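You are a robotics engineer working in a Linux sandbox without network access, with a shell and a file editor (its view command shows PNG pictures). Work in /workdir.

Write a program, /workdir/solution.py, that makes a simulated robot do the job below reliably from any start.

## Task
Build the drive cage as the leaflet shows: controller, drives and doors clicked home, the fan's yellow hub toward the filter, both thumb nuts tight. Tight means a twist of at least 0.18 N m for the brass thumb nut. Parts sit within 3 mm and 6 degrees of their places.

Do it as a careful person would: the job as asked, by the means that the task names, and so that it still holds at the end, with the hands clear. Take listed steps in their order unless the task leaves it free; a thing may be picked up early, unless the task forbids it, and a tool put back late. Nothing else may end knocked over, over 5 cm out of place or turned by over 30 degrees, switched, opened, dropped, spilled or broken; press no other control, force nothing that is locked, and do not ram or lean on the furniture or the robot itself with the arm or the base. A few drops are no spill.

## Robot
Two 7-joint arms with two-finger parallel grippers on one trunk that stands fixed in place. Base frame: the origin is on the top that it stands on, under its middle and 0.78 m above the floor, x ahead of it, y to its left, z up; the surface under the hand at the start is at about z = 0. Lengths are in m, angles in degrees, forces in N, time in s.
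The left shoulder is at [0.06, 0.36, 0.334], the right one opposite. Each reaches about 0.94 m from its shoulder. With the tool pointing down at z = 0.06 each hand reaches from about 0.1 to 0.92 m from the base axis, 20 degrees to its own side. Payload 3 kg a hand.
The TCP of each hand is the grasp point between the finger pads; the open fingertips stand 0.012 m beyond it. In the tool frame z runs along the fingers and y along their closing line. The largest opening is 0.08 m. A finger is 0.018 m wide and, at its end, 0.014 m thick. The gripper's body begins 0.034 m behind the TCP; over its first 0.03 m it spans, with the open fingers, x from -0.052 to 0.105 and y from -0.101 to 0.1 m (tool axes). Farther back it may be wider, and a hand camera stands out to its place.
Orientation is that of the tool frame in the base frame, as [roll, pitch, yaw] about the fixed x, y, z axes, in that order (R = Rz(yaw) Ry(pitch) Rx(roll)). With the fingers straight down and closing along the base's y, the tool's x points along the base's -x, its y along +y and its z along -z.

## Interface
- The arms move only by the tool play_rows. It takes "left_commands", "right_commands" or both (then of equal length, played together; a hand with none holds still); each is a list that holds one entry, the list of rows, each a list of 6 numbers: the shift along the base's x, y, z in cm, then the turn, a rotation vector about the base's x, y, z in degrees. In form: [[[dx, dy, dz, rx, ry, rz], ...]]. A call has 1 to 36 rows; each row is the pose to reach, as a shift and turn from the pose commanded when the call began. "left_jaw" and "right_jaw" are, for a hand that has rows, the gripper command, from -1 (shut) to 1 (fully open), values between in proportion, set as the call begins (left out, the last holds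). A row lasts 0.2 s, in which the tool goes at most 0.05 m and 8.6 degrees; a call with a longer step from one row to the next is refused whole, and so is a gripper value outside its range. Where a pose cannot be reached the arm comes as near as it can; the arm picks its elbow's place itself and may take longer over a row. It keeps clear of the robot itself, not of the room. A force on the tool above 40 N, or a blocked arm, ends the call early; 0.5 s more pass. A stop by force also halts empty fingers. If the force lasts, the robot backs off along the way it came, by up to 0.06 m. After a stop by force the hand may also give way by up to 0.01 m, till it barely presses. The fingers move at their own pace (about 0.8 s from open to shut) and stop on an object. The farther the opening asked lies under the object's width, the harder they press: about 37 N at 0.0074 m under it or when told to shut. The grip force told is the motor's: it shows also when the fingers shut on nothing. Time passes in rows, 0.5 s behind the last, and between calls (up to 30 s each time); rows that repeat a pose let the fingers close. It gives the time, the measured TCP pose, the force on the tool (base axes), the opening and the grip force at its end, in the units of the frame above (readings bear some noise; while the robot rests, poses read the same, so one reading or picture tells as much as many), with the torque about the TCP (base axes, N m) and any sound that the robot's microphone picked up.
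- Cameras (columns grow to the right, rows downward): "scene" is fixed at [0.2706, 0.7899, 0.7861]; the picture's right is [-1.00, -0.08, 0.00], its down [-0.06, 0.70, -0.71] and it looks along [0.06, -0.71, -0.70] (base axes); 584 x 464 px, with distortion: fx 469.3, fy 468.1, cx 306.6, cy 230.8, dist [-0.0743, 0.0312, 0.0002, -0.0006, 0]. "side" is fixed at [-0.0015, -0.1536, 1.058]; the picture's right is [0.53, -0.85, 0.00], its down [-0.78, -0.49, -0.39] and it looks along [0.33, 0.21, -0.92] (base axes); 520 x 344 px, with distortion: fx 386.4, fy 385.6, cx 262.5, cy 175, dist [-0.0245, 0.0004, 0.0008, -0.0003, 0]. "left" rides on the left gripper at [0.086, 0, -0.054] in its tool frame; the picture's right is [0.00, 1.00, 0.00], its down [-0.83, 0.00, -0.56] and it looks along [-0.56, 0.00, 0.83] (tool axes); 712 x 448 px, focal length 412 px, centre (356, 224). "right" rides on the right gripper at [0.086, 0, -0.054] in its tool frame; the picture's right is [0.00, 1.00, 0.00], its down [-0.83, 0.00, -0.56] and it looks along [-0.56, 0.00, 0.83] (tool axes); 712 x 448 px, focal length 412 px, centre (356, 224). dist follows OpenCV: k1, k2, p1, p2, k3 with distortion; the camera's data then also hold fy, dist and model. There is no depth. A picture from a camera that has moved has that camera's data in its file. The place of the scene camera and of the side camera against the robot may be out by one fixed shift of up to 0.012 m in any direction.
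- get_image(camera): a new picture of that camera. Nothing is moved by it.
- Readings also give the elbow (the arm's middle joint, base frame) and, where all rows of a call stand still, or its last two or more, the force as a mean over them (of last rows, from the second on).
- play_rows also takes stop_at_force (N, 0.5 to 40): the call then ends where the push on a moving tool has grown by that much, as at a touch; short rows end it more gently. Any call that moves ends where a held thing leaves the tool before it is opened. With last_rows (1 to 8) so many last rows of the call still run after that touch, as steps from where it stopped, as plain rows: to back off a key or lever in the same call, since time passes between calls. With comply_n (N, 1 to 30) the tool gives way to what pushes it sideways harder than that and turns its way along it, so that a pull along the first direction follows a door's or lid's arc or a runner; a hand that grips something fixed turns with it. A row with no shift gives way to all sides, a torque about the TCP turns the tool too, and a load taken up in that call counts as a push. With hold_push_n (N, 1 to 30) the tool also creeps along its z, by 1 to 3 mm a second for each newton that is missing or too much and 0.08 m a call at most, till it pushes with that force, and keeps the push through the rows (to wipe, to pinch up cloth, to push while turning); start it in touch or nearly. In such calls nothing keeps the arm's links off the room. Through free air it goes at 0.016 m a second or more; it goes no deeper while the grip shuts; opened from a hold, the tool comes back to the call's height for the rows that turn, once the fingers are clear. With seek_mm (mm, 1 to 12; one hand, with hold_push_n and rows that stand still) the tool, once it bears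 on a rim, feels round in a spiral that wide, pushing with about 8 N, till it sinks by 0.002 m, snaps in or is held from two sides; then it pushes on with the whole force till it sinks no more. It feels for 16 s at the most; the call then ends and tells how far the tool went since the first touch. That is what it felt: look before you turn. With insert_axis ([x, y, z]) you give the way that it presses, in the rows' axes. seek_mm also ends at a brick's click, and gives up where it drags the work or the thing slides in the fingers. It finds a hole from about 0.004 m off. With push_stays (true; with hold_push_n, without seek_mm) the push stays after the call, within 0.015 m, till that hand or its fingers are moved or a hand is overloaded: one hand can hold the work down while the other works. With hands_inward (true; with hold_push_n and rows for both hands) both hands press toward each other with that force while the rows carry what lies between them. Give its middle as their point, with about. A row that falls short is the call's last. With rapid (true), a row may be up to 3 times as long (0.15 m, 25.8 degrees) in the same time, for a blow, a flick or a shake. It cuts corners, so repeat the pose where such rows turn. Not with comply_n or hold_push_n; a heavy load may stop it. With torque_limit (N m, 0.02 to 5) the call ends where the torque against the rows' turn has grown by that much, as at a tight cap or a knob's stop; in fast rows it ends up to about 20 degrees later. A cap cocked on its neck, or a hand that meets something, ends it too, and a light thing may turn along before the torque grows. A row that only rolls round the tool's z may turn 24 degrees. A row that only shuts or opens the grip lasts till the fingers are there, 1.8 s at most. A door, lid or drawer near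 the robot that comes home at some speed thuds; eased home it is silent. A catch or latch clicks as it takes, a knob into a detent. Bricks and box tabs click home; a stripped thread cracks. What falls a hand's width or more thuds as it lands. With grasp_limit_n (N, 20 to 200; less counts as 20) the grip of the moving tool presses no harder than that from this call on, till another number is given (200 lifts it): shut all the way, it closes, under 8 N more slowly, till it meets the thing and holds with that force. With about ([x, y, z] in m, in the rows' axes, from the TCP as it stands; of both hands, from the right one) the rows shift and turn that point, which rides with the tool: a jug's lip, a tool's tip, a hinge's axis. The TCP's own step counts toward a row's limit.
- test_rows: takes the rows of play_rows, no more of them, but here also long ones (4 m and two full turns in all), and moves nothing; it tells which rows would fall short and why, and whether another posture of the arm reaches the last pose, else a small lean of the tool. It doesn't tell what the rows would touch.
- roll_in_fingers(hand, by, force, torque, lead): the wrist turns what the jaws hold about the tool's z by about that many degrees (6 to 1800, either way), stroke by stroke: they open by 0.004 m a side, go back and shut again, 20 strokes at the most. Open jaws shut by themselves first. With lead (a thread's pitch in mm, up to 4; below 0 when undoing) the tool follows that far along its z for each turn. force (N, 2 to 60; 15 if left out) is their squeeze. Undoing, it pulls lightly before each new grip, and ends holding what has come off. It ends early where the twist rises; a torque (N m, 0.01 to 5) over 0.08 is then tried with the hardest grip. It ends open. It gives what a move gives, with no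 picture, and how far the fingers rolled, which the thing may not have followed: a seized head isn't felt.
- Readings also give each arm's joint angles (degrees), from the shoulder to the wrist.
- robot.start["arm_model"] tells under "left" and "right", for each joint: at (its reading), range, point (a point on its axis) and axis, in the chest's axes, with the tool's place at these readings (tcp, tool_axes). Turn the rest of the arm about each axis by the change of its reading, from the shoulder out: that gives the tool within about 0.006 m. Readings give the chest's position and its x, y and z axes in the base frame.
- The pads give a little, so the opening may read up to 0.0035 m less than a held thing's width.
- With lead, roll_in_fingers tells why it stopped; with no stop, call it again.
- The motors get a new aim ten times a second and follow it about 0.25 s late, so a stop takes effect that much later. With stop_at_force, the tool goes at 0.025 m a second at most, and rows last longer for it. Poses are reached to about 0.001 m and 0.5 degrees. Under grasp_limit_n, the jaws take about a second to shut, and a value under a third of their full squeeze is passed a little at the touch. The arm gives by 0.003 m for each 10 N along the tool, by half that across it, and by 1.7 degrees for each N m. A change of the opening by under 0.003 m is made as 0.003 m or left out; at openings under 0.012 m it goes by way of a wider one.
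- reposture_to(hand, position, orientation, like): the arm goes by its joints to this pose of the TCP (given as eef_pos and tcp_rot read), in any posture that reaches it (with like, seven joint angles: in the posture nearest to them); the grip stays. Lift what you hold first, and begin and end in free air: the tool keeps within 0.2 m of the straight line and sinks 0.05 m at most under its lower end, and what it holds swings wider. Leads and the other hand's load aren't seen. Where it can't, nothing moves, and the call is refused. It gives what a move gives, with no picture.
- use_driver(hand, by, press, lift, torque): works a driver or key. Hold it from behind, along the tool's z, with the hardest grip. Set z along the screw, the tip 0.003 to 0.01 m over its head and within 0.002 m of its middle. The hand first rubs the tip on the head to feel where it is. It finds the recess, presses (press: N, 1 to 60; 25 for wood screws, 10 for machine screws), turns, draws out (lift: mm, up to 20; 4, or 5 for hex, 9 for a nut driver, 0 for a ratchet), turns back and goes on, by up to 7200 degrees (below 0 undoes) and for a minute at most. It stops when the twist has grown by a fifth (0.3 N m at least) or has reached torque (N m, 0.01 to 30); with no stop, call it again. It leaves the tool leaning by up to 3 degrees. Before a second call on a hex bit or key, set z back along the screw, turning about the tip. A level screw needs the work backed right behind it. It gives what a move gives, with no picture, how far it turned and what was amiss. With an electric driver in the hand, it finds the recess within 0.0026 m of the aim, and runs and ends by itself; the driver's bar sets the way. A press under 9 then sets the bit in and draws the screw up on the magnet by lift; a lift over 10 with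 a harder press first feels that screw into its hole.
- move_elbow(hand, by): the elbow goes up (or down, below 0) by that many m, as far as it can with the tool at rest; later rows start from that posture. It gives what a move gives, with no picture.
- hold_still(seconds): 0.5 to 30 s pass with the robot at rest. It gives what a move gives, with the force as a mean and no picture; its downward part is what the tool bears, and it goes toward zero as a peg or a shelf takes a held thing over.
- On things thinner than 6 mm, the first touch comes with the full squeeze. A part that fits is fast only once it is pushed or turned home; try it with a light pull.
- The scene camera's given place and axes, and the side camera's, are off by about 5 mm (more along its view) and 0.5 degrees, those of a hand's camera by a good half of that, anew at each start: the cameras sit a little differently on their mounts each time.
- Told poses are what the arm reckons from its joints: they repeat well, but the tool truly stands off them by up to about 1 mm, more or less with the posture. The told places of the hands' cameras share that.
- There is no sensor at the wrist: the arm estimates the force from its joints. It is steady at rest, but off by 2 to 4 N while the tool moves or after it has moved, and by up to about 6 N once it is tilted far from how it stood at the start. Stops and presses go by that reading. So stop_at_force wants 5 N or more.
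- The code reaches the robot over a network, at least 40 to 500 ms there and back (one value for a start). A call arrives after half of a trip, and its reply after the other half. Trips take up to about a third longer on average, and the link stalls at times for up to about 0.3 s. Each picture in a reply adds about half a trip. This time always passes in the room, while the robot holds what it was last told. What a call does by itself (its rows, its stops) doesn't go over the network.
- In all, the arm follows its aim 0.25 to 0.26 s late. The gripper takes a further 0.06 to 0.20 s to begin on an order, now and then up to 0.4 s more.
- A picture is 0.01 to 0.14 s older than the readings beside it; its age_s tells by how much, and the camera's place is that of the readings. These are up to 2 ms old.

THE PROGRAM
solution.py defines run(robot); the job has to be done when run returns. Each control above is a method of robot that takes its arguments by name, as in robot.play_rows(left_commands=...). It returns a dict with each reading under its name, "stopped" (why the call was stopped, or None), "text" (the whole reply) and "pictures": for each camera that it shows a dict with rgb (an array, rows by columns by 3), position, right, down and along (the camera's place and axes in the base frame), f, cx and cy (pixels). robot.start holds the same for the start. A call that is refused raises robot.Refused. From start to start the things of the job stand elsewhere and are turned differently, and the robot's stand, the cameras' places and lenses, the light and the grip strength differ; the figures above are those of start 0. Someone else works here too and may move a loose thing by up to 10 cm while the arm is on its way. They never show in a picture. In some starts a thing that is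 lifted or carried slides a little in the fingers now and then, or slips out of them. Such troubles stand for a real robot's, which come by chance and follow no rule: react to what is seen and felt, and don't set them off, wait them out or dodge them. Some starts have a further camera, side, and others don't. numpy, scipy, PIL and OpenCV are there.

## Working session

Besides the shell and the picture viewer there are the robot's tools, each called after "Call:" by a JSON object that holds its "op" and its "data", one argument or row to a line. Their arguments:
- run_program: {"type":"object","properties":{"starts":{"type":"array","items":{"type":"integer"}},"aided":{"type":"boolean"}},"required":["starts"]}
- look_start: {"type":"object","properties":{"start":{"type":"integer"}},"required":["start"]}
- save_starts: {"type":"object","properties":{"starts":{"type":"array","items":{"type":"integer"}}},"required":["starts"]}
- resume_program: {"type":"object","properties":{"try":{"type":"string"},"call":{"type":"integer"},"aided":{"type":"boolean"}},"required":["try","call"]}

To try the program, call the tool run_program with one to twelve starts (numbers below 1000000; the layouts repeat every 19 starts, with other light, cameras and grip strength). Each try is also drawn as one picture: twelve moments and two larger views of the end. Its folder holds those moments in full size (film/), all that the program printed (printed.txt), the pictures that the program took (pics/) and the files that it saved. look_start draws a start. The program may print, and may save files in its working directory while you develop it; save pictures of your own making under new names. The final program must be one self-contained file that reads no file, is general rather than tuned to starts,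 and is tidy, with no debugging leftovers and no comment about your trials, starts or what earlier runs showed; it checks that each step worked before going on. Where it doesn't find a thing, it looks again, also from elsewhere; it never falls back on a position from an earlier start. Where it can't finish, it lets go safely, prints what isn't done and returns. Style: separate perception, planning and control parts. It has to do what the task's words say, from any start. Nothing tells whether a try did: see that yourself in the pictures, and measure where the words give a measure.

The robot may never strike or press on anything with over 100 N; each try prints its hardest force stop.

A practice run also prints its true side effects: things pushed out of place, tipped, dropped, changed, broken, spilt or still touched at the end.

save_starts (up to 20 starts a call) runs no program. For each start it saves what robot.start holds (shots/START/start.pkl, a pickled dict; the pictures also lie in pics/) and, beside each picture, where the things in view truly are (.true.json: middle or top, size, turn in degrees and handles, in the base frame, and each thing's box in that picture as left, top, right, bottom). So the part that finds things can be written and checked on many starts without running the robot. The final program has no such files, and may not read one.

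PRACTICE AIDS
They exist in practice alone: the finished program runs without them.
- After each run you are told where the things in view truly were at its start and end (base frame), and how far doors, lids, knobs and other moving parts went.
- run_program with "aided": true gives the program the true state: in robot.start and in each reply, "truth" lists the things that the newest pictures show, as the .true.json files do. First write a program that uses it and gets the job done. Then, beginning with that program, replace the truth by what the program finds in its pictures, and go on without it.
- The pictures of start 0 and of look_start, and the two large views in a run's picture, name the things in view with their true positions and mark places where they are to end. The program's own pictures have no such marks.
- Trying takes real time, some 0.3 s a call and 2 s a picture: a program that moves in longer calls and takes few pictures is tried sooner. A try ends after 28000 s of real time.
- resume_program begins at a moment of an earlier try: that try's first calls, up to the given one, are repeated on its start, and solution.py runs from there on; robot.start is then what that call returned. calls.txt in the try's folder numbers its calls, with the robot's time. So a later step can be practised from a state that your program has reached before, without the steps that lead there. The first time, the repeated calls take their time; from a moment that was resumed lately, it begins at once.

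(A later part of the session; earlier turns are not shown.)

```bash
cd /workdir && wc -l src/*.py && ls dev runs | head -120
```

```text
   277 src/a_geometry.py
   110 src/b_shapes.py
   238 src/c_edges.py
   223 src/d_search.py
   132 src/d_tumbled.py
   219 src/e_scene.py
   166 src/e_view.py
   108 src/f_kinematics.py
    64 src/g_clearance.py
   166 src/h_grasps.py
   467 src/i_planner.py
   242 src/j_motion.py
   531 src/k_job.py
  2943 total
dev:
ba.py
base.py
build.py
cal0.pkl
debug.py
ed.py
exp.py
fingers.pkl
lg.sh
lib.py
loc_cases.txt
mkstates.py
mont.py
mount0.pkl
par.sh
resume.txt
rs.sh
sim.py
states
t_check.py
t_checks.py
t_final.py
t_fing.py
t_fing2.py
t_held.py
t_loc.py
t_mount.py
t_odd.py
t_plan.py
t_polish.py
t_survey.py
t_track.py
t_tracks.py
tools.py
truth.py
why.py
x_drop.py
x_survey.py

runs:
002_start0
003_start0
004_start0
005_start0
006_start0
007_start0
008_start0
009_start0
010_start0
011_start0
012_start0
013_start0
013_start1
013_start2
013_start3
013_start4
013_start5
013_start6
014_start0
015_start0
016_start0
017_start0
018_start0
019_start0
020_start0
021_start0
022_start1
023_start1
024_start10
024_start2
024_start3
024_start4
024_start5
024_start6
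024_start7
024_start8
024_start9
025_start11
025_start12
025_start13
025_start14
025_start15
025_start16
026_start0
026_start17
026_start18
026_start3
026_start5
026_start6
027_start0
027_start5
027_start7
028_start1
028_start2
028_start3
028_start4
028_start6
028_start8
029_start3
030_start8
031_start8
032_start10
032_start3
032_start4
032_start7
032_start8
032_start9
033_start4
034_start4
035_start11
035_start12
035_start13
035_start14
035_start15
036_start11
036_start12
036_start13
036_start3
036_start7
```

```bash
cd /workdir && cat src/k_job.py
```

```text
# --- The job.

SURVEY = ((0.36, 0.37, 5), (0.17, 0.13, -15), (0.36, 0.12, 0), (0.56, 0.15, 18))  # x, y to the arm's side, pitch
SIDES = (((-40, -70, -10, -100), (25, 10, -10)), ((40, 70, 100, 10), (25, 10, -10)),
         ((0, 20, -20, 60, -60), (-5, -20)), ((110, -110, 85, -85, 140, -140), (35, 20)))
SEARCH_ORDER = ("bar", "door", "controller", "filter", "drive", "fan", "nut")  # the easiest to tell first
TOUCH, PUSHES = 12.0, (20.0, 27.0, 33.0)  # newtons: a stop at a touch, and pushes that click a part home
ATTEMPTS = 14
PLAINLY_SEEN = 0.75  # the share of a part's edges that leaves no doubt about its pose
SEATED, CLICKED = 0.0022, 0.0035  # how far over its seat a part may be measured: as such, and once clicked or tight


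class Surveyor:
    """Points the hand cameras at the table to find the parts."""

    def __init__(self, scene, vision, planner, motion):
        self.scene, self.vision, self.planner, self.motion = scene, vision, planner, motion

    def snap(self, arm):
        picture = self.motion.snap(arm)
        if arm.hand in self.vision.greys:
            picture.balance(self.vision.greys[arm.hand])
        return picture

    def look(self, target, views, arms=None, without=()):
        """A list with the picture from the first view that an empty hand can take; empty if there is none."""
        for arm in arms or sorted(self.motion.arms, key=lambda a: -a.side * target[1]):
            ways = self.planner.viewings(arm, np.array(target), views, self.scene.solid_room(without))
            if not arm.load and self.motion.reach_any(ways):
                return [self.snap(arm)]
        return []

    def survey(self, needed):
        """Finds the cage and the parts, and calibrates the cameras."""
        scene, vision, pictures = self.scene, self.vision, []
        for arm in self.motion.arms:
            own = [picture for x, y, pitch in SURVEY for picture in self.look(
                (x, y * arm.side, 0), [(d, yaw, pitch) for yaw, d in grid((0, 20, -20), (0.5, 0.55))], [arm])]
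            vision.learn_camera(arm.hand, arm.mount, own)
            pictures += own
        scans = vision.scans(pictures)
        for kind in ("cage", "leaflet"):
            vision.discover(scans, kind, 1)
        if not scene.of_kind("cage"):
            self.search("cage", (0.35, 0.0))
        scene.extent = table_extent(scans, scene.cage.pose[:2, 3], scene.extent)
        log("extent", np.array(scene.extent))  #D
        middle = carry(scene.cage.pose, (0, 0, 0.1))
        around = [picture for arm, yaw in grid(self.motion.arms, (-75, 0, 75, 150)) for picture in self.look(
            middle, [(d, arm.side * yaw + more, 20) for more, d in grid((0, -15, 15), (0.3, 0.35))], [arm], [scene.cage])]
        vision.calibrate(around)
        pictures += around
        scans = vision.scans(pictures)
        for kind in SEARCH_ORDER:
            vision.discover(scans, kind, needed.count(kind))
        scene.surveyed, scene.clutter = True, clutter(scans, scene.extent, scene.solid_room())
        del scans
        for thing in scene.parts():
            vision.polish(thing, pictures)
        log_scene(self)  #D
        for thing in sorted(scene.parts(), key=lambda t: t.merit):
            if thing.merit < 0.55:
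                self.inspect(thing)
        for kind in SEARCH_ORDER:
            for _ in range(needed.count(kind) - len(scene.of_kind(kind))):
                likely = scene.of_kind(kind) or scene.of_kind("drive" if kind in ("controller", "filter") else "bar")
                self.search(kind, (likely or [scene.cage])[0].pose[:2, 3])
        vision.find_rests(pictures)
        log_scene(self)  #D

    def close_views(self, target, without, distances=(0.28, 0.36), sides=SIDES[:2]):
        """Pictures of a point from some sides, each given by its headings and pitches."""
        return [picture for yaws, pitches in sides for picture in self.look(
            target, [(d, yaw, pitch) for pitch, d, yaw in itertools.product(pitches, distances, yaws)], without=without)]

    def all_round(self, target):
        """Pictures of a point from all sides that the hands get to, with the fingers out of the way."""
        for arm in self.motion.arms:
            if not arm.load:
                self.motion.set_fingers(arm, 0.08)
        return self.close_views(target, self.scene.things, sides=SIDES)

    def inspect(self, thing):
        """Looks closely at a loose thing. Where it isn't there, it is struck from the scene."""
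        middle = carry(thing.pose, thing.shape.centre)
        pictures = self.close_views(middle, [thing])
        merit = pictures and self.vision.track(thing, pictures) and thing.merit
        if pictures and merit < PLAINLY_SEEN:
            pictures += self.close_views(middle, [thing], sides=SIDES[2:])
            fallen = self.vision.find_fallen(thing.kind, pictures, thing.pose, thing)
            if fallen and fallen.merit > merit + 0.1:
                thing.pose, thing.merit, thing.facing_known = fallen.pose, fallen.merit, False
            elif not merit:
                self.scene.things.remove(thing)
        log_truth(thing)  #D
        return thing in self.scene.things

    def inspect_around(self, things):
        """Looks closely at some things and at the loose parts next to them."""
        for thing in things + self.scene.next_to(things):
            thing.inspected = True
            if not self.inspect(thing):
                self.scene.lost.append(thing)

    def settle_facing(self, thing):
        """Looks at a plate's faces to tell which way it is turned."""
        target, normal, pictures = carry(thing.pose, thing.shape.centre), heading(thing.pose), []
        for side in (180, 0):
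            pictures += self.look(target, [(d, (normal + side + more + 180) % 360 - 180, pitch) for pitch, more, d in
                                           itertools.product((35, 22), (0, 25, -25, 45, -45), (0.26, 0.34))], without=[thing])
            if pictures and self.vision.faces_right_way(thing, pictures[-1:]):
                break
        else:
            if not self.inspect(thing):
                self.scene.lost.append(thing)
                raise Trouble("it isn't where it was")
            self.vision.faces_right_way(thing, pictures + self.all_round(target), surely=False)
        thing.facing_known = True

    def cage_views(self, place):
        """Yields growing lists of pictures of a place: from where the hands are, then from more sides."""
        pictures = [self.snap(arm) for arm in self.motion.arms if not arm.load]
        yield pictures
        target = carry(self.scene.cage.pose, [*place.pose[:2, 3], RIM * MM])
        for yaws in ((-60, -90, -30), (60, 90, 30), (0, 180)):
            pictures = pictures + self.look(target, [(d, yaw, pitch) for pitch, d, yaw in itertools.product(
                (25, 10), (0.24, 0.3), yaws)], without=self.scene.things)
            yield pictures[-3:]

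    def height_over_seat(self, thing):
        """How far over its seat a part is seen. Where it isn't seen in its place at all, it counts as lost."""
        for pictures in self.cage_views(thing.place):
            rise = self.vision.rise_in_place(thing, pictures)
            if rise is not None:
                log_truth(thing)  #D
                return rise
        self.scene.lose(thing)
        raise Trouble("it isn't in its place")

    def find_again(self, lost, places):
        """Finds a lost part: in a free place that it may have fallen into, or else on the table."""
        cage = self.scene.cage
        for place in places:
            seat = Thing(lost.kind, cage.pose @ place.pose)
            if (place.kind == lost.kind != "nut" and not self.scene.occupant(place)
                    and np.linalg.norm((seat.pose - lost.pose)[:2, 3]) < 0.04):
                seat.place = place
                if any(self.vision.rise_in_place(seat, pictures) is not None
                       for pictures in itertools.islice(self.cage_views(place), 2)):
                    self.scene.things.append(seat)
                    break
        else:
            found = self.search(lost.kind, lost.pose[:2, 3], self.scene.landing(lost))
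            if gap_between(found.pose, lost.pose)[0] < 0.005:
                found.tries, found.set_down, found.hard_to_see = lost.tries, lost.set_down, True
        self.scene.lost.remove(lost)

    def search_views(self, near):
        """Yields lists of pictures of the table, from a point outward."""
        yield self.close_views((*near, 0.02), self.scene.things, (0.36, 0.44))
        (low, far), (right, left) = self.scene.extent
        spots = grid(np.linspace(max(low, 0.08), far - 0.2, 3), np.linspace(right + 0.12, left - 0.12, 4))
        for yaws, spot in grid(((0, 30, -30), (90, -90, 60, -60)), sorted(spots, key=lambda s: np.linalg.norm(s - near))):
            yield self.look((*spot, 0.0), [(d, yaw, pitch) for pitch, d, yaw in itertools.product(
                (5, 25, -15), (0.4, 0.5), yaws)], without=self.scene.things)

    def search(self, kind, near, guess=None):
        """Looks over the table until one more thing of a kind is found: in one of its stances, or else lying anyhow,
        at a guessed pose or wherever its tints show."""
        scene, vision, guesses, examined = self.scene, self.vision, [] if guess is None else [guess], []
        for pictures in filter(None, self.search_views(np.array(near))):
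            for thing in vision.discover(vision.scans(pictures), kind, 1):
                log("found", kind, thing.merit, thing.pose)  #D
                if (kind == "cage" or len(pictures) > 1 and vision.track(thing, pictures) and thing.merit > PLAINLY_SEEN
                        or self.inspect(thing)):
                    log_truth(thing)  #D
                    return thing
            if kind != "cage" and (spot := stray_spot(kind, vision.strays(pictures), scene.extent, examined)) is not None:
                examined.append(spot)
                guesses.append(shift(*spot))
            while guesses:
                guess = guesses.pop(0)
                close = self.all_round(guess[:3, 3])
                if close and (thing := vision.find_fallen(kind, close, guess)):
                    scene.things.append(thing)
                    log_truth(thing)  #D
                    for other in scene.next_to([thing]):
                        vision.track(other, close)
                    return thing
        raise Trouble(f"the {kind} can't be found")


class Handler:
    """Picks parts up and sets them down."""

    def __init__(self, scene, vision, planner, motion, surveyor):
        self.scene, self.vision, self.planner, self.motion, self.surveyor = scene, vision, planner, motion, surveyor
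        self.last_arm = None

    def pick(self, thing, grasp, way):
        """Takes a part, following it in the hand's pictures. Returns early where it has to be planned anew."""
        arm, motion, planned = way.arm, self.motion, thing.pose
        log("pick", thing.kind, arm.hand, thing.pose, "hold", grasp.hold, grasp.opening)  #D
        thing.tries.append((arm, grasp))
        motion.set_fingers(arm, grasp.opening)
        motion.reach(way)
        pictures, away = [], unit((way.poses[0] - way.poses[1])[:3, 3])
        trusted, thing.hard_to_see = thing.hard_to_see, False
        for back in (0.055, 0.015):
            pictures.append(self.surveyor.snap(arm))
            if not (self.vision.track(thing, pictures) or self.vision.track(thing, pictures[-1:]) or trusted):
                self.scene.lose(thing)
                raise Trouble("it isn't where it was")
            log_truth(thing)  #D
            grasp = self.planner.grasp_again(arm, thing, grasp, planned)
            if grasp is None:
                return motion.rise(arm)
            if not motion.move(arm, shift(*away * back) @ thing.pose @ grasp.hold, step=0.02, opening=grasp.opening,
                               guard=TOUCH + 3):
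                raise Trouble("the hand met something")
        if not motion.move(arm, thing.pose @ grasp.hold, step=0.005, guard=TOUCH):
            raise Trouble("the fingers met something")
        motion.move(arm, arm.aim, opening=0.0)
        log(" grip", arm.gap / MM, grasp.width / MM, arm.force)  #D
        if not grasp.fits(arm.gap):
            motion.move(arm, arm.aim, opening=grasp.opening)
            raise Trouble("the fingers didn't close on it")
        thing.pose = swivelled(thing.pose, grasp.skew, arm.tool[:3, 3])
        arm.take(thing, grasp)
        self.last_arm = arm
        if not motion.move(arm, shift(z=0.025) @ arm.aim, step=0.005, guard=TOUCH + 6):
            self.release(arm)
            raise Trouble("it doesn't come up freely")
        thing.tries = []
        motion.move(arm, raised(arm.aim, arm.gear()), step=0.03)

    def measure(self, arm, observer=None, anew=True):
        """Finds out how the held part sits in the fingers; unless `anew`, that is nearly known. Returns how well the
        pictures bear it out."""
        thing = arm.load
        pictures = [self.surveyor.snap(a) for a in (arm, observer) if a]
        sights = [self.vision.anchored(p, [thing]) if observer else self.vision.sight(p, [thing]) for p in pictures]
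        fit = self.vision.held_pose(thing, arm.tool, sights, anew)
        log(" held", fit.support, fit.count, inverse(thing.pose) @ fit.pose)  #D
        if fit.support < 0.45 * anew or not arm.holds_well():
            thing.doubts += 1
            raise Trouble("it can't be made out in the fingers")
        thing.pose = fit.pose
        arm.take(thing, arm.grasp)
        log_truth(thing)  #D
        return fit.support

    def set_down(self, arm, place):
        """Lays the held part on the table, so that it can be taken in a better way."""
        thing, motion = arm.load, self.motion
        if not arm.grasp.rough:
            self.measure(arm)
        plan = next(filter(None, (self.planner.setting_down(arm, thing, arm.grasp, place, aim) for aim in AIMS)), None)
        if plan is None:
            return self.put_away(arm)
        pose, way = plan
        log("set down", pose)  #D
        motion.reach(way)
        if not motion.move(arm, shift(z=0.015) @ way.poses[1], step=0.02, guard=TOUCH):
            thing.doubts += 1
            raise Trouble("it met something on the way down")
        motion.move(arm, way.poses[1], step=0.005, guard=TOUCH)
        self.release(arm)
        thing.pose = pose
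        thing.set_down.append(pose)
        motion.move(arm, way.poses[2], step=0.02)
        if not stays(thing.kind, pose):
            self.scene.lose(thing)

    def drag(self, thing, way):
        """Presses on a part with the shut fingertips and draws it over the table."""
        arm, motion, (_, touch, moved, _) = way.arm, self.motion, way.poses
        log("drag", thing.kind, arm.hand, touch, moved)  #D
        motion.set_fingers(arm, 0.0)
        motion.reach(way)
        self.scene.lose(thing)
        if (motion.move(arm, shift(z=0.012) @ touch, step=0.015, guard=TOUCH)
                and not motion.move(arm, shift(z=-0.008) @ touch, step=0.002, guard=TOUCH)):
            start = arm.tool
            motion.move(arm, shift(z=-2.5 * MM) @ arm.aim)
            motion.move(arm, moved @ inverse(touch) @ arm.aim, step=0.004, guard=PUSHES[0])
            log(" dragged", arm.tool, arm.force)  #D
            thing.pose = shift(*(arm.tool - start)[:2, 3]) @ thing.pose
        motion.move(arm, raised(arm.aim, arm.gear()), step=0.02)

    def put_away(self, arm):
        """Lowers what the fingers hold, however it sits in them, until it touches the table, and lets go."""
        thing, motion = arm.load, self.motion
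        way = motion.reach_any(self.planner.lowerings(arm, thing))
        if way is None:
            raise Trouble("there is no room to set it down")
        log("put away", way.poses[1])  #D
        motion.move(arm, way.poses[1], step=0.005, guard=TOUCH)
        arm.load = arm.grasp = None
        self.scene.lose(thing)
        motion.move(arm, arm.aim, opening=min(0.08, arm.gap + 0.03))
        motion.move(arm, way.poses[0], step=0.02)

    def release(self, arm):
        opening = arm.grasp.released()
        if not arm.holds_well():
            raise Trouble("it has slid in the fingers")
        arm.load = arm.grasp = None
        self.motion.move(arm, arm.aim, opening=opening)

    def recover(self):
        """Notes what has left the fingers, brings both hands up into free air, and gets rid of a doubtful hold."""
        for arm in self.motion.arms:
            if arm.load and arm.gap < EMPTY_GAP:
                self.scene.lose(arm.load)
                arm.load = arm.grasp = None
            if not arm.load and arm.gap > arm.opening + 2 * MM:
                self.motion.move(arm, arm.aim, opening=arm.gap + RELEASE)
            self.motion.rise(arm)
        for arm in self.motion.arms:
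            if arm.load and (arm.load.doubts > 1 or not arm.holds_well()):
                self.put_away(arm)


class Job:
    """Takes the parts to their places one after the other."""

    def __init__(self, robot):
        self.scene, self.arms = Scene(), [Arm(hand, robot.start) for hand in HANDS]
        self.vision, self.planner = Vision(self.scene), Planner(self.scene, self.arms)
        self.motion = Motion(robot, self.arms, self.planner)
        self.surveyor = Surveyor(self.scene, self.vision, self.planner, self.motion)
        self.handler = Handler(self.scene, self.vision, self.planner, self.motion, self.surveyor)
        self.places, self.done, self.clicks_before = leaflet_places(), 0, 0

    def build(self):
        if not self.scene.surveyed:
            self.surveyor.survey([place.kind for place in self.places])
        for place in self.places[self.done:]:
            self.fill(place)
            self.done += 1

    def fill(self, place):
        """Gets a part into a place and home, trying anew after each trouble."""
        for attempt in range(ATTEMPTS):
            try:
                log("=== fill", place.kind, place.pose[0, 3] / MM)  #D
                if attempt:
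                    self.handler.recover()
                for _ in range(12):
                    if self.scene.occupant(place):
                        return self.seat(self.scene.occupant(place))
                    self.advance(place)
                raise Trouble("no hand gets a good hold of it")
            except Trouble as trouble:
                log("TROUBLE", trouble)  #D
                print(f"{place.kind}: {trouble}")
        raise Trouble(f"the {place.kind} doesn't go into its place")

    def advance(self, place):
        """Takes the next step toward filling a place."""
        arm = next((arm for arm in self.arms if arm.load), None)
        loose = [thing for thing in self.scene.of_kind(place.kind) if thing.place is None]
        loose = [thing for thing in loose if not thing.boxes().clears(self.scene.cage.boxes(), 0.003)] or loose
        if arm and not arm.holds_well():
            raise Trouble("it has slid in the fingers")
        if arm and not arm.grasp.rough and self.planner.placing(arm, place.kind, arm.grasp, place):
            self.insert(arm, place)
        elif arm:
            self.handler.set_down(arm, place)
        elif self.scene.lost:
            self.surveyor.find_again(self.scene.lost[0], self.places[self.done:])
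        elif unsure := [thing for thing in loose if rivals_of(thing) and not thing.facing_known]:
            self.surveyor.settle_facing(unsure[0])
        elif plan := self.planner.next_pick(loose, place, self.handler.last_arm):
            self.handler.pick(*plan)
        elif plan := next(((t, way) for t in loose if t.inspected and (way := self.planner.dragging(t))), None):
            self.handler.drag(*plan)
        else:
            self.surveyor.inspect_around(loose)
            raise Trouble("no hand can take it as it lies")

    def insert(self, arm, place):
        """Lines the held part up over its place, lowers it into the cage and lets go."""
        thing, motion, handler = arm.load, self.motion, self.handler
        motion.reach(way := self.planner.placing(arm, place.kind, arm.grasp, place))
        view = motion.reach_any(self.planner.observings(way, place), may_disturb=False)
        observer = view and view.arm
        log(" observer", observer and observer.tool)  #D
        seated = self.scene.cage.pose @ place.pose @ way.symmetry
        hover = shift(z=place.entry + HOVER) @ seated
        handler.measure(arm, observer)
        way = self.planner.placing(arm, place.kind, arm.grasp, place, [way.symmetry])
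        if way is None:
            return
        if not motion.move(arm, way.poses[0], guard=TOUCH + 6) or not motion.move(arm, way.poses[1], step=0.015, guard=TOUCH):
            thing.doubts += 1
            raise Trouble("it met something over the cage")
        for _ in range(3):
            if handler.measure(arm, observer, anew=False) < 0.5:
                handler.measure(arm, observer)
            miss = np.linalg.norm(carry(thing.pose, thing.shape.corners) - carry(hover, thing.shape.corners), axis=1).max()
            log(" miss", miss / MM, inverse(hover) @ thing.pose)  #D
            rise = self.planner.lowest_rise(arm, arm.grasp, place, seated)
            if rise is None or miss > 0.02:
                return motion.rise(arm)
            motion.move(arm, hover @ arm.grasp.hold, step=0.012, guard=TOUCH)
            if miss < 2.5 * MM:
                break
        self.clicks_before = motion.clicks
        self.lower(arm, place, seated, rise)
        if place.kind == "nut":
            return self.start_nut(arm, place)
        handler.release(arm)
        thing.pose, thing.place = seated, place
        motion.move(arm, shift(z=0.02) @ arm.aim, step=0.01)
        motion.move(arm, raised(arm.aim, arm.gear()))

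    def lower(self, arm, place, seated, rise):
        """Lowers the held part into its place, to a height over its seat. Where it catches, it is tried a little
        to either side; once in its mouth it gets a firmer push."""
        push, over, offsets = TOUCH, MM * place.clicks, np.array([0, -1, 1, 0]) * arm.side * MM
        for attempt, aside in enumerate(offsets):
            home = seated @ shift(x=aside) @ arm.grasp.hold
            if attempt:
                self.motion.move(arm, shift(z=arm.tool[2, 3] - home[2, 3] + 2 * MM) @ home, step=0.005)
            self.motion.move(arm, shift(z=rise + over) @ home, step=0.005, guard=push)
            height = arm.load.pose[2, 3] - seated[2, 3]
            log(" lowered", height / MM, rise / MM, aside / MM, arm.force)  #D
            if height < rise + 2.5 * MM:
                return
            if height < place.entry - 0.7 * MM:
                push, over = PUSHES[0], 0.0 if rise > MM else -4 * MM
        arm.load.doubts += 1
        raise Trouble("it caught on the way in")

    def seat(self, thing):
        """Gets a part that is in its place all the way home; one that sticks out is to be taken out again."""
        place, felt = thing.place, np.inf
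        for attempt in range(4):
            rise = self.surveyor.height_over_seat(thing)
            locked = thing.tight or place.clicks and self.motion.clicks > self.clicks_before
            at_rest = thing.kind != "nut" and (attempt > 1 or not place.clicks)
            if min(rise, felt) < (CLICKED if locked else SEATED) and rise < 2 * CLICKED and (locked or at_rest):
                return
            if thing.kind == "nut":
                self.tighten(thing, rise)
            elif attempt < 3:
                felt = self.press(thing, rise)
        if thing.kind != "nut" and rise > 2 * CLICKED:
            thing.pose, thing.place = shift(z=rise) @ thing.pose, None
        raise Trouble("it doesn't go home")

    def press(self, thing, rise):
        """Presses on a part with the shut fingertips, harder until it clicks. Returns how far over its seat they
        felt it; infinite if they didn't."""
        motion = self.motion
        way = self.planner.pressing(thing, rise, self.handler.last_arm)
        if way is None:
            raise Trouble("no hand can press it")
        arm, (above, touch, home) = way.arm, way.poses
        motion.reach(way)
        motion.set_fingers(arm, 0.0)
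        motion.move(arm, shift(z=0.006) @ touch, step=0.01, guard=TOUCH)
        for push in PUSHES if thing.place.clicks else (TOUCH,):
            motion.move(arm, shift(z=-0.016) @ home, step=0.001, guard=push)
            felt = arm.tool[2, 3] - home[2, 3]
            log(" pressed", push, felt / MM, arm.force, motion.clicks - self.clicks_before)  #D
            motion.move(arm, shift(z=0.005) @ arm.aim)
            if motion.clicks > self.clicks_before:
                break
        motion.move(arm, shift(z=0.02) @ touch, step=0.02)
        motion.move(arm, above)
        return felt if felt > -CLICKED else np.inf

    def start_nut(self, arm, place):
        """Turns the held nut onto the thread of its stud."""
        thing, motion = arm.load, self.motion
        if not arm.holds_well():
            raise Trouble("it has left the fingers")
        arm.load = arm.grasp = None
        thing.pose, thing.place = self.scene.cage.pose @ place.pose, place
        motion.screw(arm, 540)
        motion.move(arm, shift(z=0.03) @ arm.aim, step=0.01, opening=NUT_OPENING)
        motion.move(arm, raised(arm.aim, arm.gear()))

    def tighten(self, thing, rise):
        """Runs a started nut down until its twist rises, and measures the twist again on a new grip."""
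        motion = self.motion
        way = self.planner.screwing(thing, rise, self.handler.last_arm)
        if way is None:
            raise Trouble("no hand can turn it")
        arm = way.arm
        motion.reach(way)
        motion.set_fingers(arm, NUT_OPENING)
        if not motion.move(arm, way.poses[1], step=0.01, guard=TOUCH):
            raise Trouble("the fingers met something")
        for turns in np.diff(np.r_[np.arange(0, rise / MM / NUT_LEAD + 1.4, 2.5), rise / MM / NUT_LEAD + 1.5]):
            if motion.screw(arm, 360 * turns):
                break
        thing.tight = any(motion.wrench(arm, share * NUT_TWIST) for share in (1.0, 0.9, 0.8, 0.8))
        motion.move(arm, shift(z=0.03) @ arm.aim, step=0.01)
        motion.move(arm, raised(arm.aim, arm.gear()))

    def finish(self):
        """Sets down what is still held, and takes both hands clear."""
        for _ in range(3):
            try:
                self.handler.recover()
                for arm in self.arms:
                    if arm.load:
                        self.handler.put_away(arm)
                for arm in self.arms:
                    self.motion.park(arm)
                return
            except Trouble as trouble:
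                print(f"Clearing up: {trouble}")


def run(robot):
    job = Job(robot)
    log_begin(job, robot)  #D
    try:
        job.build()
        print("The drive cage is built.")
    except Trouble as trouble:
        print(f"Stopped: {trouble}")
        print("Not done:", ", ".join(place.kind for place in job.places[job.done:]))
    job.finish()
```

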